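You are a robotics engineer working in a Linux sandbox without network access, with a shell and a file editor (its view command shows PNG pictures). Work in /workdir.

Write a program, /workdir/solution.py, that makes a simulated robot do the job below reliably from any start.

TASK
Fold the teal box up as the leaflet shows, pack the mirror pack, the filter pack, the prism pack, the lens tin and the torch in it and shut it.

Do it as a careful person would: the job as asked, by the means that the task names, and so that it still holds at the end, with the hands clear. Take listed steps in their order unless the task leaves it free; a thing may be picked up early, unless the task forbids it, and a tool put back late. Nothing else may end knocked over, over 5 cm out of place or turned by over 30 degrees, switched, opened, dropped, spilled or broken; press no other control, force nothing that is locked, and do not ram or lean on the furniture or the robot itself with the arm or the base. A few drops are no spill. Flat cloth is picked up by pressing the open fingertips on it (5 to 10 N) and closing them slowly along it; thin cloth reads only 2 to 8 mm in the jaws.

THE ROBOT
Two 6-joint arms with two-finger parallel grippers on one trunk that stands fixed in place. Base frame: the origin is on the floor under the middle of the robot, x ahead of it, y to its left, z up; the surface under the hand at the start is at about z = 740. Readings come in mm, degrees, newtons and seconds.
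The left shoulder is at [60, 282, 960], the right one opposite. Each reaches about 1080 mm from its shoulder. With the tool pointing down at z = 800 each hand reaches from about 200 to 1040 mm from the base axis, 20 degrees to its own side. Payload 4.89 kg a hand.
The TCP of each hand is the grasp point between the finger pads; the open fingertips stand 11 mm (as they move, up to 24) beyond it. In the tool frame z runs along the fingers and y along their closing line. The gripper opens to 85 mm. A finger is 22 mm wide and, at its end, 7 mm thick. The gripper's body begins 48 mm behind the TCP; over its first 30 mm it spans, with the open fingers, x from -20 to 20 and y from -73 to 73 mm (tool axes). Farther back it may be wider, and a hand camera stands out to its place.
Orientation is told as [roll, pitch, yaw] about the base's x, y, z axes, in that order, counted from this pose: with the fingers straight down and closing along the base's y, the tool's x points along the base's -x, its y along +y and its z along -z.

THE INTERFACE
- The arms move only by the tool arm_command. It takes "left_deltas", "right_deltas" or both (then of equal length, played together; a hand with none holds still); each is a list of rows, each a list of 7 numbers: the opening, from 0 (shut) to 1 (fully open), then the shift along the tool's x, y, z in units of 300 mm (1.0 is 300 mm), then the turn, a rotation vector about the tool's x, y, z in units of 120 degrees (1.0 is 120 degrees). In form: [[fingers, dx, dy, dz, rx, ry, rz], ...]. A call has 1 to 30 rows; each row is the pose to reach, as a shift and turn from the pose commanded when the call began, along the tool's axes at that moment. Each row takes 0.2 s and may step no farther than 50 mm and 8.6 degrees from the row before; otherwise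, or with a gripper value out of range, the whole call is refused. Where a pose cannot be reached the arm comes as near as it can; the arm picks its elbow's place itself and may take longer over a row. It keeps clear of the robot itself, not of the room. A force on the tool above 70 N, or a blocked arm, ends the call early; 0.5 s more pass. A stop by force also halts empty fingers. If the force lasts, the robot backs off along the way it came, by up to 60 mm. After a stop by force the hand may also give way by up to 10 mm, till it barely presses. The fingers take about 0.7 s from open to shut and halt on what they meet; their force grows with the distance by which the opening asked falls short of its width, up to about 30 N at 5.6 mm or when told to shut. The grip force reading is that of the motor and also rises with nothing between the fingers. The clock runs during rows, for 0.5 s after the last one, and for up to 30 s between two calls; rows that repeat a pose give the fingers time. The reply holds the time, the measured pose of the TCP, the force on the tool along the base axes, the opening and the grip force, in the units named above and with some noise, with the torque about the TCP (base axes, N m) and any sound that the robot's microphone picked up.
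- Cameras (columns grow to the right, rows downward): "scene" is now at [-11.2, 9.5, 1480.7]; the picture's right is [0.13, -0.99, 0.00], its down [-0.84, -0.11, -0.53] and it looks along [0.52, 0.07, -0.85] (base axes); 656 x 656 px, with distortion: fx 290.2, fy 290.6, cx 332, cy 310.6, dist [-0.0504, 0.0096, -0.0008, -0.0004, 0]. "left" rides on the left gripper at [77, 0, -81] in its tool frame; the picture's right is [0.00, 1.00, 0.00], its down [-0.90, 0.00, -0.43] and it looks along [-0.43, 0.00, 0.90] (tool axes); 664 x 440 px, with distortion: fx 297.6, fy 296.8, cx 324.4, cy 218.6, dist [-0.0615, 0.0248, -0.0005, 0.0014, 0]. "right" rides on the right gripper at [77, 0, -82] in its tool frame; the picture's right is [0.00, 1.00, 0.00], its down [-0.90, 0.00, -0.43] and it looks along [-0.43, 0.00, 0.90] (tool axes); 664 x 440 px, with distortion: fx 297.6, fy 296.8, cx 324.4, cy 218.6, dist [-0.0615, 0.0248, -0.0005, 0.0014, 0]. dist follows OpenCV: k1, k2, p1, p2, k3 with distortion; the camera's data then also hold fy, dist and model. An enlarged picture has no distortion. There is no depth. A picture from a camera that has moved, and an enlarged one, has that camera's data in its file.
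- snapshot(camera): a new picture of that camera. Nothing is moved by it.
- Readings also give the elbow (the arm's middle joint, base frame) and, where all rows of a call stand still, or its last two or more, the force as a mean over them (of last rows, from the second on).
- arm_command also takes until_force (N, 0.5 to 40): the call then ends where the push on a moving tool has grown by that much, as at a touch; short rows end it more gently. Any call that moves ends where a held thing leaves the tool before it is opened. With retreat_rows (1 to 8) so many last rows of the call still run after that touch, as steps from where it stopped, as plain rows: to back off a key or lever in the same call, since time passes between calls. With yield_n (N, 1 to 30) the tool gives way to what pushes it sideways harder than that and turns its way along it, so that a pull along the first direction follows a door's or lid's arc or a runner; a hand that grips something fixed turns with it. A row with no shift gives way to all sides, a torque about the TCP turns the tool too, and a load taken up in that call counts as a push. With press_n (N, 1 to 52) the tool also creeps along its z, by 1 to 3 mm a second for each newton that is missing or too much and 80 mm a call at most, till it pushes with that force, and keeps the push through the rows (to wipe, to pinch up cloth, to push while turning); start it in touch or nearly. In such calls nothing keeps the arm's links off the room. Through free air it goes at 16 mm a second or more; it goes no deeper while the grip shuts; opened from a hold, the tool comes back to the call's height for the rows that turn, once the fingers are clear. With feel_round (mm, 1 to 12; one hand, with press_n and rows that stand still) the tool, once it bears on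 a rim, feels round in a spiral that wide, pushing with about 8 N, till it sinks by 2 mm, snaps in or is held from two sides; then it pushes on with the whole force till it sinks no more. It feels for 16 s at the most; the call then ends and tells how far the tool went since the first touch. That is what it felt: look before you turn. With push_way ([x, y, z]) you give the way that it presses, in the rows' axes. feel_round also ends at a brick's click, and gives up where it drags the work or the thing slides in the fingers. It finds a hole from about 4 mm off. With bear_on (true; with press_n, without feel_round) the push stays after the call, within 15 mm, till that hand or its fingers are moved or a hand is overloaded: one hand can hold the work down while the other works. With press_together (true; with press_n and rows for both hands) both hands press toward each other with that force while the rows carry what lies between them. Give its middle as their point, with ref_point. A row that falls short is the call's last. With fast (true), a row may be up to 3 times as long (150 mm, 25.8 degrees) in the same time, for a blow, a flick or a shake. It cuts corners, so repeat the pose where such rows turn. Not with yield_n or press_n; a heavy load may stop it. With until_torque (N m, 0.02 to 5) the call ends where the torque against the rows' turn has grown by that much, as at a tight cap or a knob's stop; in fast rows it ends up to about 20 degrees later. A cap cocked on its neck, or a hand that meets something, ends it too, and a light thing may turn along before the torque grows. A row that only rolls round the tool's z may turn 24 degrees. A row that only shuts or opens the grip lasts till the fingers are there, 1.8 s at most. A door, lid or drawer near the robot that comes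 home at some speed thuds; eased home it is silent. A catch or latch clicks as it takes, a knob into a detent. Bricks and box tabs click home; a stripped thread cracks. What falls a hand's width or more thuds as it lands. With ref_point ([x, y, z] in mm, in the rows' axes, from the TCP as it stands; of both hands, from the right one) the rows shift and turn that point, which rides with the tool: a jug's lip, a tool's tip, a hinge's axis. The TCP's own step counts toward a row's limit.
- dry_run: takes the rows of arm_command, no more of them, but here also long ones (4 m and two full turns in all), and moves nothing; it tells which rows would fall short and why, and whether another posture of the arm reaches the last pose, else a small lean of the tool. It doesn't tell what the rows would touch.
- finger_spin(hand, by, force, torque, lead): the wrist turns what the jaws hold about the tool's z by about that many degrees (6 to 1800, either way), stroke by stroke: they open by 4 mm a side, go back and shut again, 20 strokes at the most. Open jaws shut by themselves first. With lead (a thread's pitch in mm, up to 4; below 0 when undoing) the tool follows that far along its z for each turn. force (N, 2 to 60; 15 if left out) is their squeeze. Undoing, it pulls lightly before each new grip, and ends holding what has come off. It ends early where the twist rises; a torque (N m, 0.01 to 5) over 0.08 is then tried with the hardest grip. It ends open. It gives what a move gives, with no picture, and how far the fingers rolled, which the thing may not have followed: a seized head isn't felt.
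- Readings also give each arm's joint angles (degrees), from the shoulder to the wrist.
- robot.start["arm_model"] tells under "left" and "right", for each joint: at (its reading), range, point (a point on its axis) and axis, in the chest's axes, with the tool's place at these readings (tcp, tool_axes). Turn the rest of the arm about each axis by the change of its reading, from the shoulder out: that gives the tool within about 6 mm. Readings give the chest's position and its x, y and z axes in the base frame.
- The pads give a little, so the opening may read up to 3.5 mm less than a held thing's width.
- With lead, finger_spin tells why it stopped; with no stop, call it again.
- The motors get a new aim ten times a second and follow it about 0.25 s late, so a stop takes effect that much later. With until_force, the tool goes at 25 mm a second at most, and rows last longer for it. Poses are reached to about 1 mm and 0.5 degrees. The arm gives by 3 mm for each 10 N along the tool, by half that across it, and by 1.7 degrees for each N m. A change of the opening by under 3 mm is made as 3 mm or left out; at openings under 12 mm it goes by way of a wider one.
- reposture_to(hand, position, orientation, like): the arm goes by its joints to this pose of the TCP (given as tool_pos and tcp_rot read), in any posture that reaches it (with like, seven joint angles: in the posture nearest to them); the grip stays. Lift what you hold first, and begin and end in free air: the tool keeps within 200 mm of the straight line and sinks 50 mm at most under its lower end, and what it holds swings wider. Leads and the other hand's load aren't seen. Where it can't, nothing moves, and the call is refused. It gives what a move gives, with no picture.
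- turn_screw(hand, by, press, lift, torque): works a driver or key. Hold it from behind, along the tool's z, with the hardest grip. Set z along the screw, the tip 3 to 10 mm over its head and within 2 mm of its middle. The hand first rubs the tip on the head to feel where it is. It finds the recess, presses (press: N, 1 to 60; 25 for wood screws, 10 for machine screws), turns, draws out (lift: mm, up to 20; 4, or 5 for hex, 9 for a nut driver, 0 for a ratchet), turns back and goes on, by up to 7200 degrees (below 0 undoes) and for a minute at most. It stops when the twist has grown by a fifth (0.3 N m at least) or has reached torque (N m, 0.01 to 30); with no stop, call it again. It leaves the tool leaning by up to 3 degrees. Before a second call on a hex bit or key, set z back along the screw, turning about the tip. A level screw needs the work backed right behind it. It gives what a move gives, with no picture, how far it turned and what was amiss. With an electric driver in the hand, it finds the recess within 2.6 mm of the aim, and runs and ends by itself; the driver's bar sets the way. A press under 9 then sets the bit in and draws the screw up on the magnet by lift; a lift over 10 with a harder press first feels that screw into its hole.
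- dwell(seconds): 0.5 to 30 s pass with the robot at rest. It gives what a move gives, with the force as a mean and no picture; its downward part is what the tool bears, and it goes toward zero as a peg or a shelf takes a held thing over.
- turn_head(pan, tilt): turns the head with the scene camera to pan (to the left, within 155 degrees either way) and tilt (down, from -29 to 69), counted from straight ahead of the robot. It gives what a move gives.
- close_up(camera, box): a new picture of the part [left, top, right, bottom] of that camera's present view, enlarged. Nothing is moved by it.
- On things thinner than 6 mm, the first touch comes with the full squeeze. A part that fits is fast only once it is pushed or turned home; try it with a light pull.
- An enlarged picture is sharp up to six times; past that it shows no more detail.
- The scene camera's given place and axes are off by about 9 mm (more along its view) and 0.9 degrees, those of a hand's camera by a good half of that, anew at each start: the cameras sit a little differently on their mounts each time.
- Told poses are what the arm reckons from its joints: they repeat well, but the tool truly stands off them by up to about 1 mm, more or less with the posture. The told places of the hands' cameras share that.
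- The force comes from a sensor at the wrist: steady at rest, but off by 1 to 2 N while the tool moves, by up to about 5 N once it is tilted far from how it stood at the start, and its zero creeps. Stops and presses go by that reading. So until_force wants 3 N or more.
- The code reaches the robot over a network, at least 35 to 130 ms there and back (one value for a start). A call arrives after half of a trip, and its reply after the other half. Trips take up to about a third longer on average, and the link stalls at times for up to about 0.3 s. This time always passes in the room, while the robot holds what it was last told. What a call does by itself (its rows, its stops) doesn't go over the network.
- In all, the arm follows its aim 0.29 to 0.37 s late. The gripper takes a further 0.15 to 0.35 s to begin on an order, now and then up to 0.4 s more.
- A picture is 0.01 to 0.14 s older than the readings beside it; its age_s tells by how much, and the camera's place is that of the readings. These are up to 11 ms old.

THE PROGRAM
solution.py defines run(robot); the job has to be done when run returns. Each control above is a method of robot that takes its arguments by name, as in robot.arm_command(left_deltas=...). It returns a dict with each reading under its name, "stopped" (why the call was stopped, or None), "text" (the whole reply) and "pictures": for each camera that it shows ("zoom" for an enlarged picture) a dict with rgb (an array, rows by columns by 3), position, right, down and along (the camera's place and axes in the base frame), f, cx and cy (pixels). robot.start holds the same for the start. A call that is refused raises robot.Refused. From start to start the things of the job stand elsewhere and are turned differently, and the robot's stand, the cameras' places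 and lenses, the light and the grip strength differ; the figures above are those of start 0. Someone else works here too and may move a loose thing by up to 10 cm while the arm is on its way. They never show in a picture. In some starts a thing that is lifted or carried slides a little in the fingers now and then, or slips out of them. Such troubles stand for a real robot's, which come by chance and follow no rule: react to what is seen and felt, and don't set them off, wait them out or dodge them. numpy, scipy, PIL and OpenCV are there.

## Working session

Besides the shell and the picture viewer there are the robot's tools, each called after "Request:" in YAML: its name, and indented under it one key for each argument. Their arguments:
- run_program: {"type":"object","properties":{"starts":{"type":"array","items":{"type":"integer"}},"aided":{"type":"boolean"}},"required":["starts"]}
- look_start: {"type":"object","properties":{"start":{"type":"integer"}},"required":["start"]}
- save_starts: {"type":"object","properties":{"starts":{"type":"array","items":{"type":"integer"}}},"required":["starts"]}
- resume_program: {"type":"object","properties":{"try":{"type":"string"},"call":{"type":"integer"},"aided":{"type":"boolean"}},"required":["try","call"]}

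Start 0 reads:
t: 0.0
left_tool_pos: [653.0, 287.5, 1074.9]
left_tcp_rot: [0.0, 0.0, 0.0]
left_wrist_force: [0.0, 0.0, 0.0]
left_moment: [0.0, 0.0, 0.0]
left_opening: 85.2
left_finger_force: 0.1
left_joint angles: [-0.1, 14.2, 0.0, 83.8, 98.1, 90.0, -0.1]
left_elbow: [165.0, 413.0, 1372.1]
right_tool_pos: [556.7, -221.8, 994.3]
right_tcp_rot: [0.0, 0.0, 0.0]
right_wrist_force: [0.0, 0.0, 0.0]
right_moment: [0.0, 0.0, 0.0]
right_opening: 85.2
right_finger_force: 0.1
right_joint angles: [7.2, 7.2, 0.0, 104.5, 111.8, 90.0, 7.2]
right_elbow: [112.0, -406.2, 1381.9]
chest position: [0.2, -0.1, 960.0]
chest axes: [[1.0, 0.0, 0.0], [0.0, 1.0, 0.0], [0.0, 0.0, 1.0]]
head pan, tilt: [7.2, 58.2]
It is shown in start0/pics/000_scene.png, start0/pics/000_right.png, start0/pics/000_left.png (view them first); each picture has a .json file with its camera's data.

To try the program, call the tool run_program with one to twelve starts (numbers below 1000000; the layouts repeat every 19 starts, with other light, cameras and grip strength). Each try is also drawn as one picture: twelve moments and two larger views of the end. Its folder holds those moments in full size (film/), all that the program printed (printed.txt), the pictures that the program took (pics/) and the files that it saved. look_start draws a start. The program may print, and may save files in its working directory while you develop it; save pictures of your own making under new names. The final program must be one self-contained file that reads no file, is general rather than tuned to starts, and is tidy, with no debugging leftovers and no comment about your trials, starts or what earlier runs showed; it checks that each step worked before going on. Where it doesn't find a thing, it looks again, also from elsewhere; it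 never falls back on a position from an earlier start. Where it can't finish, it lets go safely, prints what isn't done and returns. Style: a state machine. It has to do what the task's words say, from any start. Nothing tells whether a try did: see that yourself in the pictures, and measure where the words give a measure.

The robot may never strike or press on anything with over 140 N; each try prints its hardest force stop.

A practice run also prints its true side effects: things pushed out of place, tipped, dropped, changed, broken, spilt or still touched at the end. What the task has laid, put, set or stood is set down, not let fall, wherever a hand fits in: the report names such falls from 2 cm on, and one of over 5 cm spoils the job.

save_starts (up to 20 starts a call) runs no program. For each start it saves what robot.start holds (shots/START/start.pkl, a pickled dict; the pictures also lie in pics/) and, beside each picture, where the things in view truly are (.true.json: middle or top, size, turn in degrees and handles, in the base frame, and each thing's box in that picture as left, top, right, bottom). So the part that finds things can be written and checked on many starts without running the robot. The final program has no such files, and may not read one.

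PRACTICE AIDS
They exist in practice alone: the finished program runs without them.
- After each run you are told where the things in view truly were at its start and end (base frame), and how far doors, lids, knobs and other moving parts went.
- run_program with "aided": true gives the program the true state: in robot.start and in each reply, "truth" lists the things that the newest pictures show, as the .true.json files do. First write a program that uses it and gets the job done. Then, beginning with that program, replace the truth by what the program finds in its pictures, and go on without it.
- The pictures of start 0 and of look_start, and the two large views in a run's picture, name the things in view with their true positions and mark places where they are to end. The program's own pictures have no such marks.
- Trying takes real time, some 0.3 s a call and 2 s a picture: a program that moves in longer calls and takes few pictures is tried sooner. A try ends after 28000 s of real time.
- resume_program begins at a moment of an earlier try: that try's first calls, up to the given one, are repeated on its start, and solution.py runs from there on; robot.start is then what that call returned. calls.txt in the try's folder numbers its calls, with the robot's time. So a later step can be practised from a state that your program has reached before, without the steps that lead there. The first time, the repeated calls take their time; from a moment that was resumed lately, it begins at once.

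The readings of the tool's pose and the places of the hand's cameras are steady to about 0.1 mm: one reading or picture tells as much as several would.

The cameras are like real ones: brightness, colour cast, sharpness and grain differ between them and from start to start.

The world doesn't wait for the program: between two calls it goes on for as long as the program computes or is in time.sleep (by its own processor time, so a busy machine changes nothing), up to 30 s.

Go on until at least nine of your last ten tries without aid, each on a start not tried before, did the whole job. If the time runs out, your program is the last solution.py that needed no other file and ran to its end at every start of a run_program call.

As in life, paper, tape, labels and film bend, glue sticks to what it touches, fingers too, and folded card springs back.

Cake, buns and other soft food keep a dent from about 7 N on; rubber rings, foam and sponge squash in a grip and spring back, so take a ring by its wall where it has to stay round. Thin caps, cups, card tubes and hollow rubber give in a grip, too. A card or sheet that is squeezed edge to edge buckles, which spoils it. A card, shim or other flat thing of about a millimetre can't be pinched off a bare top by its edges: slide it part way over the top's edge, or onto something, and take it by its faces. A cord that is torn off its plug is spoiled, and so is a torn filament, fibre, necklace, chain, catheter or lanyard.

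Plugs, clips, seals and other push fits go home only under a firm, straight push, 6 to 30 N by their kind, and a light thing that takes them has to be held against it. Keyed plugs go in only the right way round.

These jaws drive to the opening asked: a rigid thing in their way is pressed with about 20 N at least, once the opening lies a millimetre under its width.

```bash
cd /workdir; ls -laR . | head -60; cat start0/pics/*.json; nproc; free -g; python3 -c "import numpy, scipy, cv2, PIL; print(numpy.__version__, scipy.__version__, cv2.__version__, PIL.__version__)"
```

```text
.:
total 16
drwxr-xr-x  4 agent agent 4096 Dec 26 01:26 .
drwxr-xr-x 22 root  root  4096 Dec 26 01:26 ..
drwxr-xr-x  2 agent agent 4096 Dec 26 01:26 pics
drwxr-xr-x  3 agent agent 4096 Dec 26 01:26 start0

./pics:
total 8
drwxr-xr-x 2 agent agent 4096 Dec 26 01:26 .
drwxr-xr-x 4 agent agent 4096 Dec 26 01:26 ..

./start0:
total 12
drwxr-xr-x 3 agent agent 4096 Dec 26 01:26 .
drwxr-xr-x 4 agent agent 4096 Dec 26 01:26 ..
drwxr-xr-x 2 agent agent 4096 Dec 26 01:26 pics

./start0/pics:
total 1420
drwxr-xr-x 2 agent agent   4096 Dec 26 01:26 .
drwxr-xr-x 3 agent agent   4096 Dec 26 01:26 ..
-rw-r--r-- 1 agent agent    272 Jan  1  1970 000_left.json
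-rw-r--r-- 1 agent agent 438160 Jan  1  1970 000_left.png
-rw-r--r-- 1 agent agent    273 Jan  1  1970 000_right.json
-rw-r--r-- 1 agent agent 347373 Jan  1  1970 000_right.png
-rw-r--r-- 1 agent agent    273 Jan  1  1970 000_scene.json
-rw-r--r-- 1 agent agent 645076 Jan  1  1970 000_scene.png
{"position": [575.4, 287.4, 1156.1], "right": [-0.0009, 1.0, 0.0005], "down": [0.9029, 0.0006, 0.4298], "along": [0.4298, 0.0009, -0.9029], "f": 297.6, "cx": 324.4, "cy": 218.6, "fy": 296.8, "dist": [-0.0615, 0.0248, -0.0005, 0.0014, 0], "model": "radial", "age_s": 0.034}{"position": [479.8, -220.8, 1075.1], "right": [-0.0011, 1.0, 0.0004], "down": [0.9029, 0.0009, 0.4297], "along": [0.4297, 0.0008, -0.9029], "f": 297.6, "cx": 324.4, "cy": 218.6, "fy": 296.8, "dist": [-0.0615, 0.0248, -0.0005, 0.0014, 0], "model": "radial", "age_s": 0.037}{"position": [-11.2, 9.5, 1480.7], "right": [0.1255, -0.9921, 0.0], "down": [-0.8436, -0.1067, -0.5263], "along": [0.5221, 0.066, -0.8503], "f": 290.2, "cx": 332.0, "cy": 310.6, "fy": 290.6, "dist": [-0.0504, 0.0096, -0.0008, -0.0004, 0], "model": "radial", "age_s": 0.032}2
               total        used        free      shared  buff/cache   available
Mem:               3           0           3           0           0           3
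Swap:              0           0           0
2.3.5 1.16.1 4.12.0 12.3.0
```

View /workdir/start0/pics/000_scene.png

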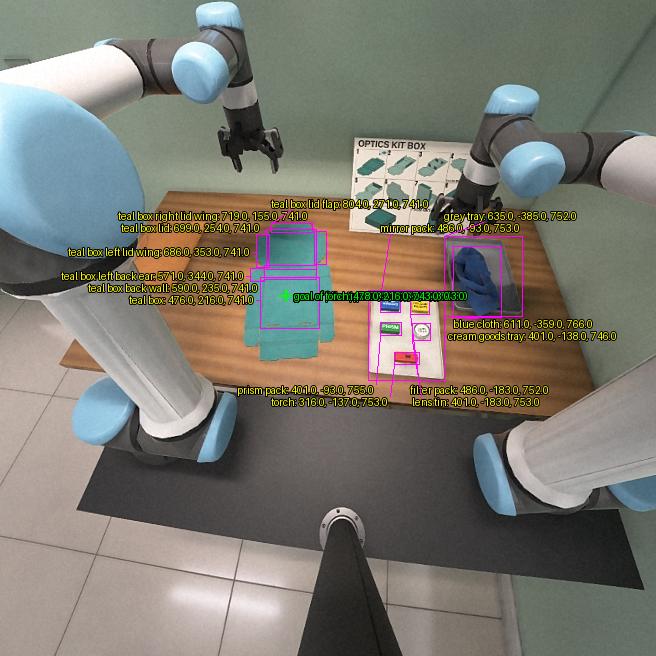

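View /workdir/start0/pics/000_right.png

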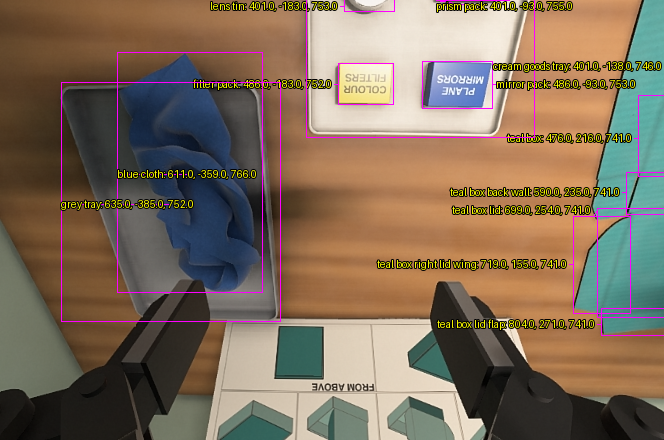

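View /workdir/start0/pics/000_left.png

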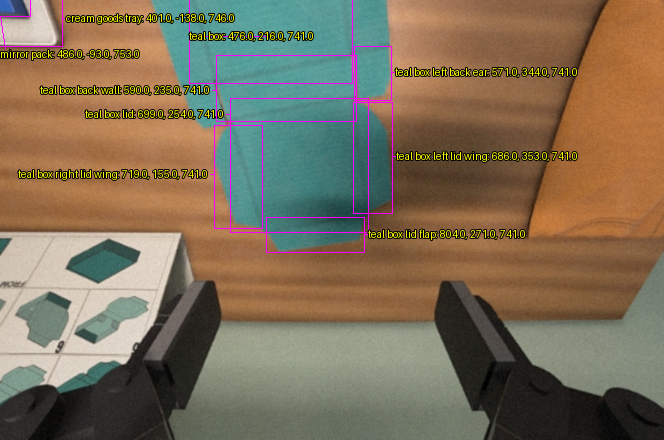

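Request:
save_starts:
  starts: [0,1,2,3,4,5,6,7,8,9,10,11,12,13,14,15,16,17,18]

```text
shots/0: start.pkl, pics/000_scene.true.json, pics/000_right.true.json, pics/000_left.true.json
shots/1: start.pkl, pics/000_scene.true.json, pics/000_right.true.json, pics/000_left.true.json
shots/2: start.pkl, pics/000_scene.true.json, pics/000_right.true.json, pics/000_left.true.json
shots/3: start.pkl, pics/000_scene.true.json, pics/000_right.true.json, pics/000_left.true.json
shots/4: start.pkl, pics/000_scene.true.json, pics/000_right.true.json, pics/000_left.true.json
shots/5: start.pkl, pics/000_scene.true.json, pics/000_right.true.json, pics/000_left.true.json
shots/6: start.pkl, pics/000_scene.true.json, pics/000_right.true.json, pics/000_left.true.json
shots/7: start.pkl, pics/000_scene.true.json, pics/000_right.true.json, pics/000_left.true.json
shots/8: start.pkl, pics/000_scene.true.json, pics/000_right.true.json, pics/000_left.true.json
shots/9: start.pkl, pics/000_scene.true.json, pics/000_right.true.json, pics/000_left.true.json
shots/10: start.pkl, pics/000_scene.true.json, pics/000_right.true.json, pics/000_left.true.json
shots/11: start.pkl, pics/000_scene.true.json, pics/000_right.true.json, pics/000_left.true.json
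shots/12: start.pkl, pics/000_scene.true.json, pics/000_right.true.json, pics/000_left.true.json
shots/13: start.pkl, pics/000_scene.true.json, pics/000_right.true.json, pics/000_left.true.json
shots/14: start.pkl, pics/000_scene.true.json, pics/000_right.true.json, pics/000_left.true.json
shots/15: start.pkl, pics/000_scene.true.json, pics/000_right.true.json, pics/000_left.true.json
shots/16: start.pkl, pics/000_scene.true.json, pics/000_right.true.json, pics/000_left.true.json
shots/17: start.pkl, pics/000_scene.true.json, pics/000_right.true.json, pics/000_left.true.json
shots/18: start.pkl, pics/000_scene.true.json, pics/000_right.true.json, pics/000_left.true.json
```

```bash
cd /workdir; ls shots/0 shots/0/pics; cat shots/0/pics/000_scene.true.json; echo; python3 -c "
import pickle
d=pickle.load(open('shots/0/start.pkl','rb'))
for k,v in d.items():
    if k=='pictures':
        for c,p in v.items(): print(c,{kk:(vv if kk!='rgb' else vv.shape) for kk,vv in p.items()})
    else: print(k,':',v)
"
```

```text
shots/0:
pics
start.pkl

shots/0/pics:
000_left.json
000_left.png
000_left.true.json
000_right.json
000_right.png
000_right.true.json
000_scene.json
000_scene.png
000_scene.true.json
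{"time_s": 0.0, "things": [{"name": "teal box", "centre": [476.0, 216.0, 741.0], "size": [173.0, 183.0, 3.0], "yaw": -80.0, "tilt": 0, "foot_top_z": [740.0, 743.0], "box": [260, 277, 319, 328]}, {"name": "mirror pack", "centre": [486.0, -93.0, 753.0], "size": [55.0, 40.0, 18.0], "yaw": -90.0, "tilt": 0, "foot_top_z": [744.0, 762.0], "box": [380, 297, 400, 312]}, {"name": "teal box inside", "top": [478.0, 216.0, 743.0], "size": [146.0, 146.0], "yaw": -80.0}, {"name": "filter pack", "centre": [486.0, -183.0, 752.0], "size": [50.0, 36.0, 17.0], "yaw": -90.0, "tilt": 0, "foot_top_z": [744.0, 761.0], "box": [410, 300, 429, 314]}, {"name": "prism pack", "centre": [401.0, -93.0, 755.0], "size": [56.0, 26.0, 22.0], "yaw": -90.0, "tilt": 0, "foot_top_z": [744.0, 766.0], "box": [380, 322, 401, 335]}, {"name": "lens tin", "centre": [401.0, -183.0, 753.0], "size": [46.0, 46.0, 19.0], "yaw": -90.0, "tilt": 0, "foot_top_z": [744.0, 763.0], "box": [412, 323, 430, 340]}, {"name": "torch", "centre": [316.0, -137.0, 753.0], "size": [62.0, 26.0, 18.0], "yaw": -90.0, "tilt": 0, "foot_top_z": [744.0, 762.0], "box": [394, 352, 419, 364]}, {"name": "blue cloth", "centre": [611.0, -359.0, 766.0], "corners": [[458.0, -349.0, 767.0], [489.0, -419.0, 765.0], [710.0, -400.0, 747.0], [686.0, -301.0, 755.0]], "top_z": 801.0, "own_corners": [[733.0, -355.0, 745.0], [625.0, -395.0, 745.0], [490.0, -385.0, 764.0], [623.0, -365.0, 792.0]], "lies_open": 0.2, "box": [453, 246, 501, 317]}, {"name": "cream goods tray", "centre": [401.0, -138.0, 746.0], "size": [200.0, 270.0, 12.0], "yaw": -90.0, "tilt": 0, "foot_top_z": [740.0, 752.0], "box": [368, 290, 444, 380]}, {"name": "grey tray", "centre": [635.0, -385.0, 752.0], "size": [300.0, 200.0, 25.0], "yaw": 180.0, "tilt": 0, "foot_top_z": [740.0, 765.0], "box":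 [444, 236, 522, 316]}, {"name": "teal box lid", "centre": [699.0, 254.0, 741.0], "moves": "turns", "axis": [0.17, -0.99, 0.0], "pivot": [614.0, 239.0, 741.0], "now": 0.0, "shut_open": [90.0, 0.0], "box": [266, 229, 316, 269]}, {"name": "teal box left lid wing", "centre": [686.0, 353.0, 741.0], "handles": [[694.0, 368.0, 741.0]], "moves": "turns", "axis": [0.99, 0.17, 0.0], "pivot": [686.0, 334.0, 741.0], "now": 0.0, "shut_open": [90.0, 0.0], "box": [256, 234, 269, 267]}, {"name": "teal box back wall", "centre": [590.0, 235.0, 741.0], "moves": "turns", "axis": [0.17, -0.99, 0.0], "pivot": [566.0, 231.0, 741.0], "now": -0.0, "shut_open": [90.0, 0.0], "box": [264, 265, 316, 279]}, {"name": "teal box left back ear", "centre": [571.0, 344.0, 741.0], "handles": [[593.0, 338.0, 741.0]], "moves": "turns", "axis": [0.17, -0.99, 0.0], "pivot": [545.0, 340.0, 741.0], "now": 0.0, "shut_open": [90.0, 0.0], "box": [250, 268, 264, 281]}, {"name": "teal box right lid wing", "centre": [719.0, 155.0, 741.0], "handles": [[732.0, 144.0, 741.0]], "moves": "turns", "axis": [-0.99, -0.17, 0.0], "pivot": [713.0, 173.0, 741.0], "now": 0.0, "shut_open": [90.0, 0.0], "box": [314, 231, 326, 264]}, {"name": "teal box lid flap", "centre": [804.0, 271.0, 741.0], "handles": [[816.0, 273.0, 741.0]], "moves": "turns", "axis": [0.17, -0.99, 0.0], "pivot": [784.0, 268.0, 741.0], "now": 0.0, "shut_open": [90.0, 0.0], "box": [271, 223, 312, 232]}]}
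stopped : None
text : t: 0.0
left_tool_pos: [653.0, 287.5, 1074.9]
left_tcp_rot: [0.0, 0.0, 0.0]
left_wrist_force: [0.0, 0.0, 0.0]
left_moment: [0.0, 0.0, 0.0]
left_opening: 85.2
left_finger_force: 0.1
left_joint angles: [-0.1, 14.2, 0.0, 83.8, 98.1, 90.0, -0.1]
left_elbow: [165.0, 413.0, 1372.1]
right_tool_pos: [556.7, -221.8, 994.3]
right_tcp_rot: [0.0, 0.0, 0.0]
right_wrist_force: [0.0, 0.0, 0.0]
right_moment: [0.0, 0.0, 0.0]
right_opening: 85.2
right_finger_force: 0.1
right_joint angles: [7.2, 7.2, 0.0, 104.5, 111.8, 90.0, 7.2]
right_elbow: [112.0, -406.2, 1381.9]
chest position: [0.2, -0.1, 960.0]
chest axes: [[1.0, 0.0, 0.0], [0.0, 1.0, 0.0], [0.0, 0.0, 1.0]]
head pan, tilt: [7.2, 58.2]
t : 0.0
left_tool_pos : [653.0, 287.5, 1074.9]
left_tcp_rot : [0.0, 0.0, 0.0]
left_wrist_force : [0.0, 0.0, 0.0]
left_moment : [0.0, 0.0, 0.0]
left_opening : 85.2
left_finger_force : 0.1
left_joint angles : [-0.1, 14.2, 0.0, 83.8, 98.1, 90.0, -0.1]
left_elbow : [165.0, 413.0, 1372.1]
right_tool_pos : [556.7, -221.8, 994.3]
right_tcp_rot : [0.0, 0.0, 0.0]
right_wrist_force : [0.0, 0.0, 0.0]
right_moment : [0.0, 0.0, 0.0]
right_opening : 85.2
right_finger_force : 0.1
right_joint angles : [7.2, 7.2, 0.0, 104.5, 111.8, 90.0, 7.2]
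right_elbow : [112.0, -406.2, 1381.9]
chest position : [0.2, -0.1, 960.0]
chest axes : [[1.0, 0.0, 0.0], [0.0, 1.0, 0.0], [0.0, 0.0, 1.0]]
head pan, tilt : [7.2, 58.2]
scene {'position': array([ -11.2,    9.5, 1480.7]), 'right': array([ 0.1255, -0.9921,  0.    ]), 'down': array([-0.8436, -0.1067, -0.5263]), 'along': array([ 0.5221,  0.066 , -0.8503]), 'f': 290.2, 'cx': 332.0, 'cy': 310.6, 'fy': 290.6, 'dist': array([-0.0504,  0.0096, -0.0008, -0.0004,  0.    ]), 'model': 'radial', 'age_s': 0.032, 'rgb': (656, 656, 3)}
right {'position': array([ 479.8, -220.8, 1075.1]), 'right': array([-1.1e-03,  1.0e+00,  4.0e-04]), 'down': array([9.029e-01, 9.000e-04, 4.297e-01]), 'along': array([ 4.297e-01,  8.000e-04, -9.029e-01]), 'f': 297.6, 'cx': 324.4, 'cy': 218.6, 'fy': 296.8, 'dist': array([-0.0615,  0.0248, -0.0005,  0.0014,  0.    ]), 'model': 'radial', 'age_s': 0.037, 'rgb': (440, 664, 3)}
left {'position': array([ 575.4,  287.4, 1156.1]), 'right': array([-9.e-04,  1.e+00,  5.e-04]), 'down': array([9.029e-01, 6.000e-04, 4.298e-01]), 'along': array([ 4.298e-01,  9.000e-04, -9.029e-01]), 'f': 297.6, 'cx': 324.4, 'cy': 218.6, 'fy': 296.8, 'dist': array([-0.0615,  0.0248, -0.0005,  0.0014,  0.    ]), 'model': 'radial', 'age_s': 0.034, 'rgb': (440, 664, 3)}
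arm_model : {'left': {'at': [-0.14, 14.24, 0.0, 83.84, 98.1, 89.99, -0.13], 'range': [[-170.0, 170.0], [-95.0, 112.0], [0.0, 0.0], [2.0, 164.0], [-66.0, 273.0], [-170.0, 170.0], [-175.0, 175.0]], 'point': [[60.0, 420.0, 0.0], [60.3, 282.0, 0.0], [60.3, 282.0, 0.0], [164.5, 413.3, 411.9], [552.6, 414.2, 356.9], [553.0, 287.2, 356.9], [653.0, 287.4, 256.9]], 'axis': [[0.0, 0.0, -1.0], [-0.0025, 1.0, 0.0], [0.0, 0.0, 0.0], [-0.0025, 1.0, 0.0], [0.0025, -1.0, 0.0], [1.0, 0.0025, 0.0004], [-0.0004, 0.0002, 1.0]], 'slides': [False, False, False, False, False, False, False], 'tcp': [653.1, 287.4, 114.9], 'tool_axes': [[-1.0, -0.0002, -0.0004], [-0.0002, 1.0, -0.0002], [0.0004, -0.0002, -1.0]]}, 'right': {'at': [7.24, 7.24, 0.0, 104.52, 111.77, 90.02, 7.22], 'range': [[-170.0, 170.0], [-95.0, 112.0], [0.0, 0.0], [2.0, 164.0], [-66.0, 273.0], [-170.0, 170.0], [-175.0, 175.0]], 'point': [[60.0, -420.0, 0.0], [42.6, -283.1, 0.0], [42.6, -283.1, 0.0], [112.2, -406.3, 421.6], [473.4, -360.4, 276.3], [457.4, -234.4, 276.3], [556.6, -221.9, 176.4]], 'axis': [[0.0, 0.0, 1.0], [-0.126, 0.992, 0.0], [0.0, 0.0, 0.0], [-0.126, 0.992, 0.0], [0.126, -0.992, 0.0], [-0.992, -0.126, -0.0003], [0.0003, -0.0003, -1.0]], 'slides': [False, False, False, False, False, False, False], 'tcp': [556.7, -221.9, 34.3], 'tool_axes': [[-1.0, -0.0004, -0.0003], [-0.0004, 1.0, -0.0003], [0.0003, -0.0003, -1.0]]}}
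```

```bash
cd /workdir; python3 -c "
import json
for s in range(19):
    seen={}
    for c in ['scene','left','right']:
        d=json.load(open(f'shots/{s}/pics/000_{c}.true.json'))
        for t in d['things']: seen[t['name']]=t
    print('---',s)
    for n,t in seen.items():
        if n.startswith('teal box ') and n!='teal box inside': continue
        print('  ',n,t.get('centre',t.get('top')),t.get('size'),t.get('yaw'))
    print('   parts',[n[9:] for n in seen if n.startswith('teal box ')])
"
python3 -c "
from PIL import Image
W=Image.new('RGB',(656*3,656*2))
for k in range(4):
  W=Image.new('RGB',(656*3,656*2))
  for i in range(6):
    s=k*6+i
    if s<19: W.paste(Image.open(f'/workdir/shots/{s}/pics/000_scene.png'),((i%3)*656,(i//3)*656))
  W.save(f'/tmp/m{k}.png')
"
```

```text
--- 0
   teal box [476.0, 216.0, 741.0] [173.0, 183.0, 3.0] -80.0
   mirror pack [486.0, -93.0, 753.0] [55.0, 40.0, 18.0] -90.0
   teal box inside [478.0, 216.0, 743.0] [146.0, 146.0] -80.0
   filter pack [486.0, -183.0, 752.0] [50.0, 36.0, 17.0] -90.0
   prism pack [401.0, -93.0, 755.0] [56.0, 26.0, 22.0] -90.0
   lens tin [401.0, -183.0, 753.0] [46.0, 46.0, 19.0] -90.0
   torch [316.0, -137.0, 753.0] [62.0, 26.0, 18.0] -90.0
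   blue cloth [611.0, -359.0, 766.0] None None
   cream goods tray [401.0, -138.0, 746.0] [200.0, 270.0, 12.0] -90.0
   grey tray [635.0, -385.0, 752.0] [300.0, 200.0, 25.0] 180.0
   parts ['inside', 'lid', 'left lid wing', 'back wall', 'left back ear', 'right lid wing', 'lid flap']
--- 1
   teal box [392.0, 234.0, 741.0] [173.0, 183.0, 3.0] -74.0
   mirror pack [473.0, -91.0, 753.0] [55.0, 40.0, 18.0] -82.0
   teal box inside [393.0, 234.0, 743.0] [146.0, 146.0] -74.0
   filter pack [486.0, -180.0, 752.0] [50.0, 36.0, 17.0] -82.0
   prism pack [389.0, -104.0, 755.0] [56.0, 26.0, 22.0] -82.0
   lens tin [402.0, -193.0, 753.0] [46.0, 46.0, 19.0] -82.0
   torch [311.0, -160.0, 753.0] [62.0, 26.0, 18.0] -82.0
   blue cloth [611.0, -358.0, 766.0] None None
   parts ['inside', 'right lid wing', 'right back ear', 'lid', 'back wall', 'lid flap', 'right side', 'left lid wing', 'left back ear']
--- 2
   teal box [455.0, 183.0, 741.0] [173.0, 183.0, 3.0] -108.0
   mirror pack [342.0, -103.0, 753.0] [55.0, 40.0, 18.0] 82.0
   teal box inside [457.0, 182.0, 743.0] [146.0, 146.0] -108.0
   filter pack [354.0, -14.0, 752.0] [50.0, 36.0, 17.0] 82.0
   prism pack [426.0, -115.0, 755.0] [56.0, 26.0, 22.0] 82.0
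   lens tin [439.0, -26.0, 753.0] [46.0, 46.0, 19.0] 82.0
   torch [517.0, -82.0, 753.0] [62.0, 26.0, 18.0] 82.0
   blue cloth [661.0, -308.0, 766.0] None None
   grey tray [685.0, -335.0, 752.0] [300.0, 200.0, 25.0] -180.0
   parts ['inside', 'left back ear', 'left lid wing', 'back wall', 'lid', 'left side', 'lid flap', 'right lid wing']
--- 3
   teal box [400.0, 193.0, 741.0] [173.0, 183.0, 3.0] -69.0
   mirror pack [355.0, -195.0, 753.0] [55.0, 40.0, 18.0] 122.0
   teal box inside [401.0, 194.0, 743.0] [146.0, 146.0] -69.0
   filter pack [307.0, -119.0, 752.0] [50.0, 36.0, 17.0] 122.0
   prism pack [427.0, -150.0, 755.0] [56.0, 26.0, 22.0] 122.0
   lens tin [379.0, -74.0, 753.0] [46.0, 46.0, 19.0] 122.0
   torch [475.0, -67.0, 753.0] [62.0, 26.0, 18.0] 122.0
   blue cloth [611.0, -358.0, 766.0] None None
   grey tray [635.0, -385.0, 752.0] [300.0, 200.0, 25.0] -180.0
   parts ['inside', 'right lid wing', 'lid', 'right back ear', 'back wall', 'lid flap', 'left lid wing', 'left back ear']
--- 4
   teal box [391.0, 214.0, 741.0] [173.0, 183.0, 3.0] -69.0
   mirror pack [332.0, -196.0, 753.0] [55.0, 40.0, 18.0] 121.0
   teal box inside [392.0, 214.0, 743.0] [146.0, 146.0] -69.0
   filter pack [285.0, -119.0, 752.0] [50.0, 36.0, 17.0] 121.0
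   prism pack [404.0, -151.0, 755.0] [56.0, 26.0, 22.0] 121.0
   lens tin [358.0, -75.0, 753.0] [46.0, 46.0, 19.0] 121.0
   torch [454.0, -69.0, 753.0] [62.0, 26.0, 18.0] 121.0
   blue cloth [611.0, -359.0, 766.0] None None
   grey tray [635.0, -385.0, 752.0] [300.0, 200.0, 25.0] 180.0
   parts ['inside', 'right lid wing', 'lid', 'right back ear', 'back wall', 'lid flap', 'left lid wing', 'right side']
--- 5
   teal box [512.0, 309.0, 741.0] [173.0, 183.0, 3.0] -51.0
   mirror pack [486.0, 62.0, 753.0] [55.0, 40.0, 18.0] -20.0
   teal box inside [513.0, 310.0, 743.0] [146.0, 146.0] -51.0
   filter pack [571.0, 32.0, 752.0] [50.0, 36.0, 17.0] -20.0
   prism pack [458.0, -18.0, 755.0] [56.0, 26.0, 22.0] -20.0
   lens tin [543.0, -49.0, 753.0] [46.0, 46.0, 19.0] -20.0
   torch [472.0, -113.0, 753.0] [62.0, 26.0, 18.0] -20.0
   cream goods tray [500.0, -33.0, 746.0] [200.0, 270.0, 12.0] -20.0
   blue cloth [711.0, -309.0, 766.0] None None
   parts ['inside', 'back wall', 'left back ear', 'left side', 'right back ear', 'lid', 'right side', 'left lid wing']
--- 6
   teal box [494.0, 92.0, 741.0] [173.0, 183.0, 3.0] -50.0
   mirror pack [482.0, -207.0, 753.0] [55.0, 40.0, 18.0] -92.0
   teal box inside [496.0, 93.0, 743.0] [146.0, 146.0] -50.0
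   filter pack [479.0, -296.0, 752.0] [50.0, 36.0, 17.0] -92.0
   prism pack [397.0, -203.0, 755.0] [56.0, 26.0, 22.0] -92.0
   lens tin [394.0, -293.0, 753.0] [46.0, 46.0, 19.0] -92.0
   torch [311.0, -245.0, 753.0] [62.0, 26.0, 18.0] -92.0
   blue cloth [611.0, -458.0, 766.0] None None
   grey tray [635.0, -485.0, 752.0] [300.0, 200.0, 25.0] -180.0
   parts ['inside', 'right back ear', 'right side', 'back wall', 'right lid wing', 'lid', 'right front ear', 'left back ear']
--- 7
   teal box [420.0, 222.0, 741.0] [173.0, 183.0, 3.0] -47.0
   mirror pack [482.0, -100.0, 753.0] [55.0, 40.0, 18.0] -93.0
   teal box inside [421.0, 223.0, 743.0] [146.0, 146.0] -47.0
   filter pack [478.0, -190.0, 752.0] [50.0, 36.0, 17.0] -93.0
   prism pack [397.0, -96.0, 755.0] [56.0, 26.0, 22.0] -93.0
   lens tin [393.0, -186.0, 753.0] [46.0, 46.0, 19.0] -93.0
   torch [310.0, -137.0, 753.0] [62.0, 26.0, 18.0] -93.0
   blue cloth [611.0, -359.0, 766.0] None None
   grey tray [635.0, -385.0, 752.0] [300.0, 200.0, 25.0] 180.0
   kit box leaflet [885.0, -165.0, 873.0] [420.0, 193.0, 265.0] -90.0
   parts ['inside', 'right back ear', 'right side', 'back wall', 'right lid wing', 'lid', 'left back ear']
--- 8
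   teal box [535.0, 177.0, 741.0] [173.0, 183.0, 3.0] -83.0
   mirror pack [479.0, -131.0, 753.0] [55.0, 40.0, 18.0] -92.0
   teal box inside [537.0, 177.0, 743.0] [146.0, 146.0] -83.0
   filter pack [476.0, -221.0, 752.0] [50.0, 36.0, 17.0] -92.0
   prism pack [394.0, -128.0, 755.0] [56.0, 26.0, 22.0] -92.0
   lens tin [391.0, -218.0, 753.0] [46.0, 46.0, 19.0] -92.0
   torch [308.0, -169.0, 753.0] [62.0, 26.0, 18.0] -92.0
   blue cloth [611.0, -409.0, 766.0] None None
   parts ['inside', 'back wall', 'left back ear', 'left side', 'lid', 'left lid wing', 'right back ear', 'right side', 'front wall']
--- 9
   teal box [570.0, 220.0, 741.0] [173.0, 183.0, 3.0] -83.0
   mirror pack [539.0, -159.0, 753.0] [55.0, 40.0, 18.0] -96.0
   teal box inside [572.0, 221.0, 743.0] [146.0, 146.0] -83.0
   filter pack [529.0, -249.0, 752.0] [50.0, 36.0, 17.0] -96.0
   prism pack [454.0, -151.0, 755.0] [56.0, 26.0, 22.0] -96.0
   lens tin [445.0, -240.0, 753.0] [46.0, 46.0, 19.0] -96.0
   torch [365.0, -187.0, 753.0] [62.0, 26.0, 18.0] -96.0
   blue cloth [661.0, -409.0, 766.0] None None
   grey tray [685.0, -435.0, 752.0] [300.0, 200.0, 25.0] 180.0
   parts ['inside', 'right side', 'right front ear', 'front wall', 'wall top', 'right back ear', 'inner wall', 'back wall']
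--- 10
   teal box [405.0, 253.0, 741.0] [173.0, 183.0, 3.0] -77.0
   mirror pack [489.0, 39.0, 753.0] [55.0, 40.0, 18.0] -89.0
   teal box inside [407.0, 253.0, 743.0] [146.0, 146.0] -77.0
   filter pack [489.0, -51.0, 752.0] [50.0, 36.0, 17.0] -89.0
   prism pack [404.0, 38.0, 755.0] [56.0, 26.0, 22.0] -89.0
   lens tin [404.0, -52.0, 753.0] [46.0, 46.0, 19.0] -89.0
   torch [319.0, -8.0, 753.0] [62.0, 26.0, 18.0] -89.0
   blue cloth [661.0, -309.0, 766.0] None None
   kit box leaflet [935.0, -115.0, 873.0] [420.0, 193.0, 265.0] -90.0
   cream goods tray [404.0, -7.0, 746.0] [200.0, 270.0, 12.0] -89.0
   grey tray [685.0, -335.0, 752.0] [300.0, 200.0, 25.0] 180.0
   parts ['inside', 'right back ear', 'left lid wing', 'right lid wing', 'lid flap', 'lid']
--- 11
   teal box [548.0, 189.0, 741.0] [173.0, 183.0, 3.0] -24.0
   mirror pack [521.0, -119.0, 753.0] [55.0, 40.0, 18.0] -83.0
   teal box inside [549.0, 191.0, 743.0] [146.0, 146.0] -24.0
   filter pack [532.0, -208.0, 752.0] [50.0, 36.0, 17.0] -83.0
   prism pack [437.0, -128.0, 755.0] [56.0, 26.0, 22.0] -83.0
   lens tin [447.0, -218.0, 753.0] [46.0, 46.0, 19.0] -83.0
   torch [357.0, -183.0, 753.0] [62.0, 26.0, 18.0] -83.0
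   blue cloth [661.0, -409.0, 766.0] None None
   cream goods tray [442.0, -173.0, 746.0] [200.0, 270.0, 12.0] -83.0
   parts ['inside', 'right side', 'back wall', 'right back ear', 'front wall', 'right front ear', 'left side', 'wall top']
--- 12
   teal box [447.0, 221.0, 741.0] [173.0, 183.0, 3.0] -58.0
   mirror pack [396.0, -66.0, 753.0] [55.0, 40.0, 18.0] -1.0
   teal box inside [448.0, 222.0, 743.0] [146.0, 146.0] -58.0
   filter pack [486.0, -67.0, 752.0] [50.0, 36.0, 17.0] -1.0
   prism pack [395.0, -151.0, 755.0] [56.0, 26.0, 22.0] -1.0
   lens tin [485.0, -152.0, 753.0] [46.0, 46.0, 19.0] -1.0
   torch [439.0, -237.0, 753.0] [62.0, 26.0, 18.0] -1.0
   blue cloth [711.0, -358.0, 766.0] None None
   grey tray [735.0, -385.0, 752.0] [300.0, 200.0, 25.0] -180.0
   parts ['inside', 'right back ear', 'back wall', 'right side', 'right lid wing', 'lid', 'left back ear', 'left lid wing']
--- 13
   teal box [478.0, 216.0, 741.0] [173.0, 183.0, 3.0] -101.0
   mirror pack [574.0, -78.0, 753.0] [55.0, 40.0, 18.0] -88.0
   teal box inside [480.0, 215.0, 743.0] [146.0, 146.0] -101.0
   filter pack [577.0, -168.0, 752.0] [50.0, 36.0, 17.0] -88.0
   prism pack [489.0, -80.0, 755.0] [56.0, 26.0, 22.0] -88.0
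   lens tin [492.0, -170.0, 753.0] [46.0, 46.0, 19.0] -88.0
   torch [405.0, -128.0, 753.0] [62.0, 26.0, 18.0] -88.0
   blue cloth [711.0, -359.0, 766.0] None None
   grey tray [735.0, -385.0, 752.0] [300.0, 200.0, 25.0] 180.0
   parts ['inside', 'left back ear', 'left side', 'left lid wing', 'back wall', 'lid', 'left front ear', 'right back ear']
--- 14
   teal box [530.0, 247.0, 741.0] [173.0, 183.0, 3.0] -122.0
   mirror pack [443.0, -186.0, 753.0] [55.0, 40.0, 18.0] 178.0
   teal box inside [531.0, 246.0, 743.0] [146.0, 146.0] -122.0
   filter pack [353.0, -184.0, 752.0] [50.0, 36.0, 17.0] 178.0
   prism pack [446.0, -101.0, 755.0] [56.0, 26.0, 22.0] 178.0
   lens tin [356.0, -99.0, 753.0] [46.0, 46.0, 19.0] 178.0
   torch [404.0, -15.0, 753.0] [62.0, 26.0, 18.0] 178.0
   blue cloth [661.0, -359.0, 766.0] None None
   parts ['inside', 'back wall', 'right back ear', 'left back ear', 'right side', 'lid', 'left side', 'right lid wing', 'left lid wing']
--- 15
   teal box [436.0, 217.0, 741.0] [173.0, 183.0, 3.0] -85.0
   mirror pack [479.0, -84.0, 753.0] [55.0, 40.0, 18.0] -94.0
   teal box inside [438.0, 217.0, 743.0] [146.0, 146.0] -85.0
   filter pack [473.0, -174.0, 752.0] [50.0, 36.0, 17.0] -94.0
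   prism pack [394.0, -79.0, 755.0] [56.0, 26.0, 22.0] -94.0
   lens tin [388.0, -168.0, 753.0] [46.0, 46.0, 19.0] -94.0
   torch [306.0, -118.0, 753.0] [62.0, 26.0, 18.0] -94.0
   blue cloth [611.0, -359.0, 766.0] None None
   grey tray [635.0, -385.0, 752.0] [300.0, 200.0, 25.0] 180.0
   kit box leaflet [889.0, -174.0, 873.0] [420.0, 193.0, 265.0] -90.0
   parts ['inside', 'left lid wing', 'left back ear', 'lid', 'back wall', 'lid flap', 'left side']
--- 16
   teal box [508.0, 238.0, 741.0] [173.0, 183.0, 3.0] 24.0
   mirror pack [302.0, -56.0, 753.0] [55.0, 40.0, 18.0] -9.0
   teal box inside [507.0, 239.0, 743.0] [146.0, 146.0] 24.0
   filter pack [391.0, -70.0, 752.0] [50.0, 36.0, 17.0] -9.0
   prism pack [289.0, -140.0, 755.0] [56.0, 26.0, 22.0] -9.0
   lens tin [378.0, -154.0, 753.0] [46.0, 46.0, 19.0] -9.0
   torch [320.0, -231.0, 753.0] [62.0, 26.0, 18.0] -9.0
   blue cloth [611.0, -359.0, 766.0] None None
   parts ['inside', 'right side', 'right front ear', 'front wall', 'wall top', 'inner wall', 'right back ear', 'back wall', 'left side']
--- 17
   teal box [526.0, 225.0, 741.0] [173.0, 183.0, 3.0] -70.0
   mirror pack [334.0, -20.0, 753.0] [55.0, 40.0, 18.0] 0.0
   teal box inside [527.0, 225.0, 743.0] [146.0, 146.0] -70.0
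   filter pack [424.0, -20.0, 752.0] [50.0, 36.0, 17.0] 0.0
   prism pack [334.0, -105.0, 755.0] [56.0, 26.0, 22.0] 0.0
   lens tin [424.0, -105.0, 753.0] [46.0, 46.0, 19.0] 0.0
   torch [379.0, -190.0, 753.0] [62.0, 26.0, 18.0] 0.0
   kit box leaflet [885.0, -165.0, 873.0] [420.0, 193.0, 265.0] -90.0
   blue cloth [611.0, -359.0, 766.0] None None
   grey tray [635.0, -385.0, 752.0] [300.0, 200.0, 25.0] 180.0
   parts ['inside', 'back wall', 'right side', 'right back ear', 'left side', 'left back ear', 'lid']
--- 18
   teal box [517.0, 192.0, 741.0] [173.0, 183.0, 3.0] 34.0
   mirror pack [340.0, -156.0, 753.0] [55.0, 40.0, 18.0] 75.0
   teal box inside [516.0, 193.0, 743.0] [146.0, 146.0] 34.0
   filter pack [364.0, -69.0, 752.0] [50.0, 36.0, 17.0] 75.0
   prism pack [422.0, -178.0, 755.0] [56.0, 26.0, 22.0] 75.0
   lens tin [446.0, -91.0, 753.0] [46.0, 46.0, 19.0] 75.0
   torch [516.0, -157.0, 753.0] [62.0, 26.0, 18.0] 75.0
   blue cloth [661.0, -408.0, 766.0] None None
   grey tray [685.0, -435.0, 752.0] [300.0, 200.0, 25.0] -180.0
   kit box leaflet [939.0, -206.0, 873.0] [420.0, 193.0, 265.0] -91.0
   parts ['inside', 'right side', 'back wall', 'left side', 'front wall', 'right back ear', 'wall top']
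```

View /tmp/m0.png

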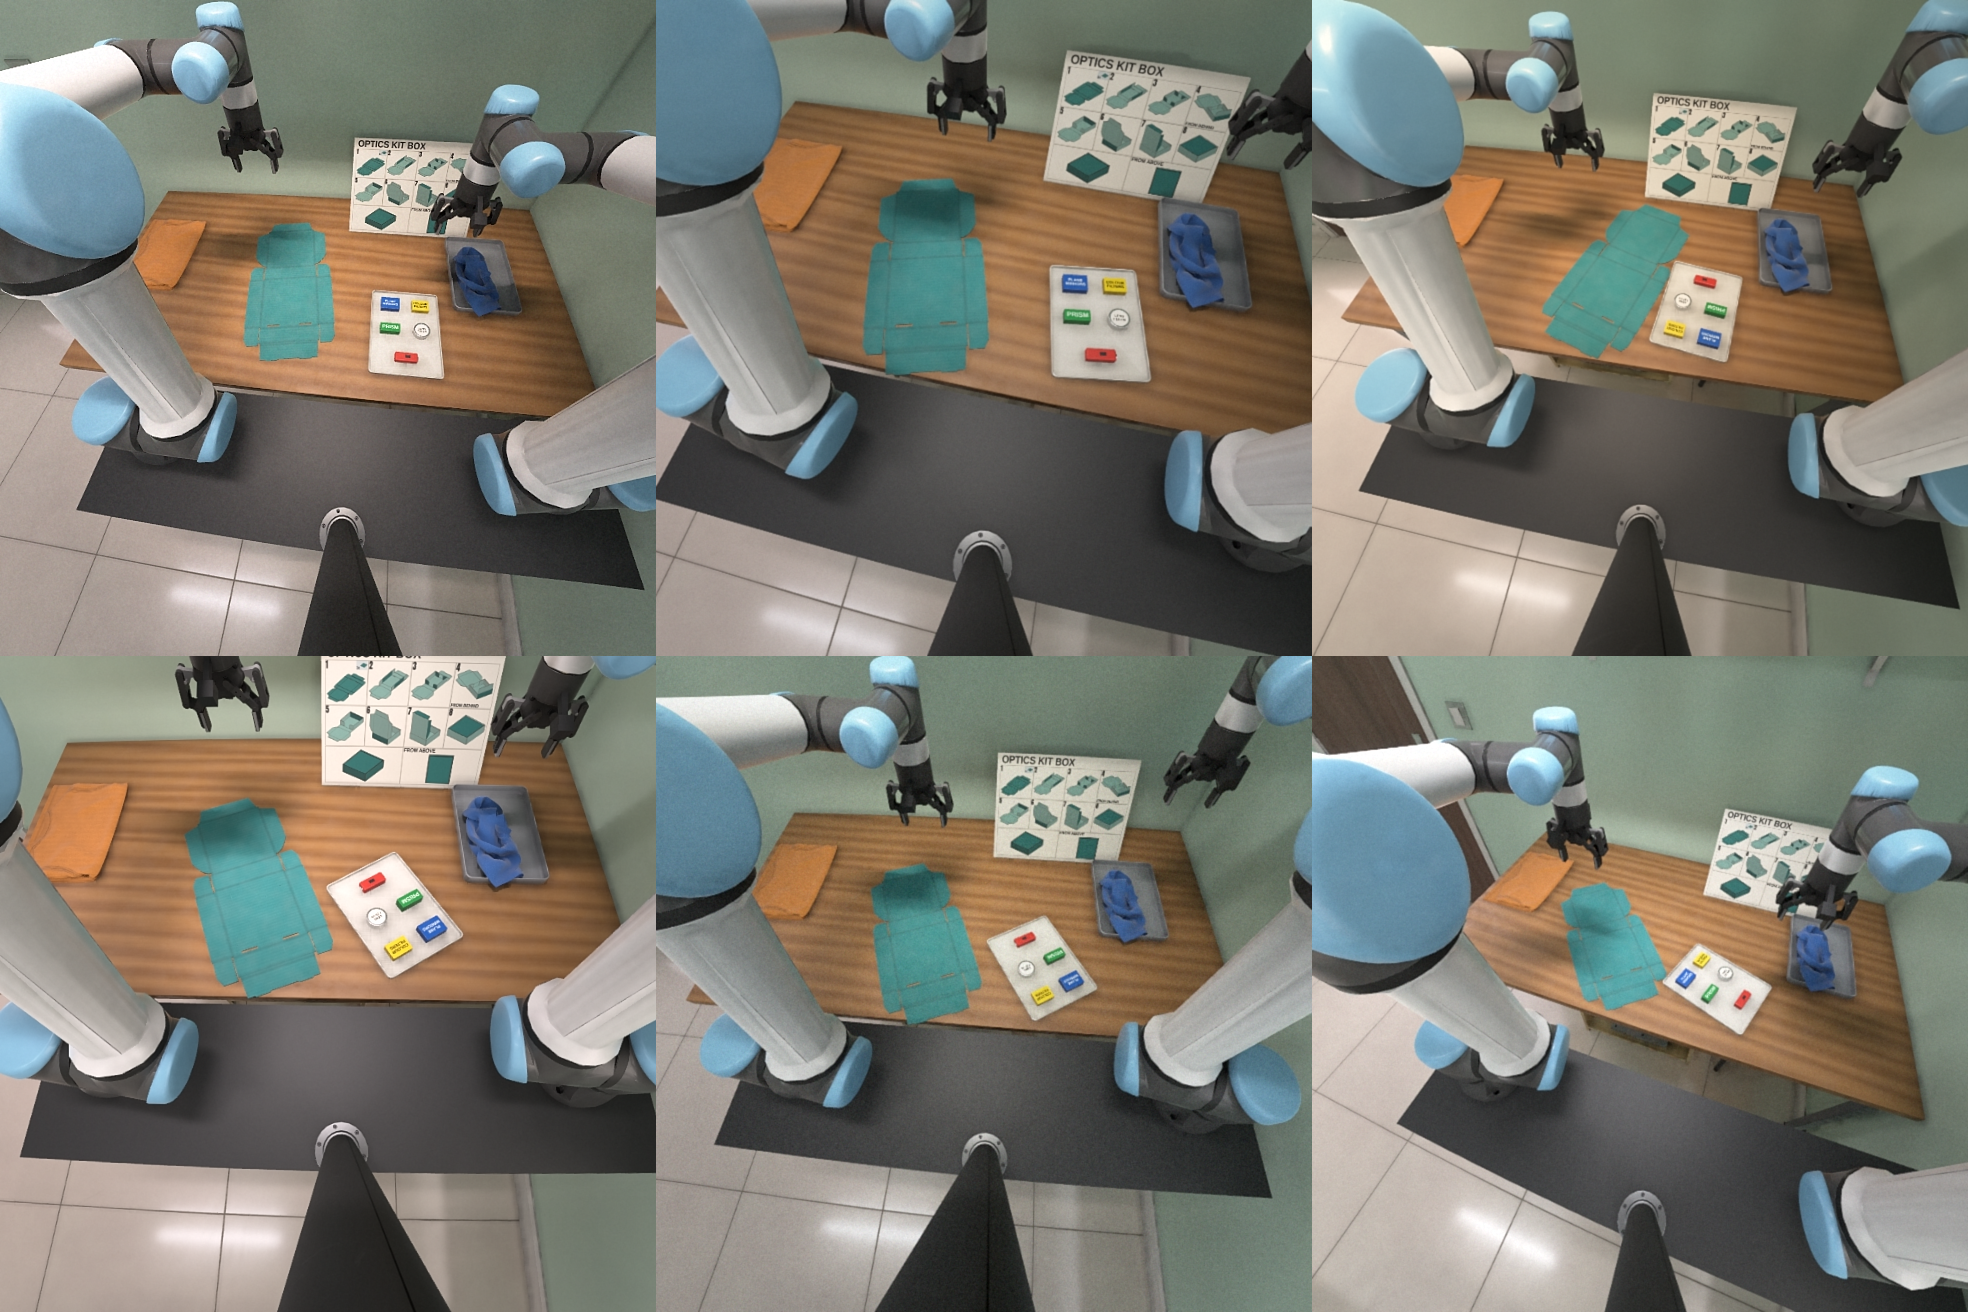

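```bash
cd /workdir; cat > solution.py <<'E'
import numpy as np
from PIL import Image
def run(robot):
    def save(r,n):
        for c,p in r['pictures'].items():
            Image.fromarray(p['rgb']).save(f'{n}_{c}.png')
    r=robot.close_up(camera='scene',box=[380,45,600,215]); print(r['text'])
    r=robot.close_up(camera='scene',box=[395,60,495,150]); print(r['text'])
    r=robot.close_up(camera='scene',box=[485,70,585,160]); print(r['text'])
    r=robot.close_up(camera='scene',box=[180,170,390,380]); print(r['text'])
    print({k:(v if k!='rgb' else v.shape) for k,v in r['pictures']['zoom'].items()})
    print([m for m in dir(robot)])
    print(r.get('truth'))
E
python3 -c "
from PIL import Image
W=Image.new('RGB',(440*4,400*4))
for i,s in enumerate(range(6,19)):
    W.paste(Image.open(f'/workdir/shots/{s}/pics/000_scene.png').crop((100,80,600,480)).resize((440,400)),((i%4)*440,(i//4)*400))
W.save('/tmp/m.png')
"
```

```text
(no output)
```

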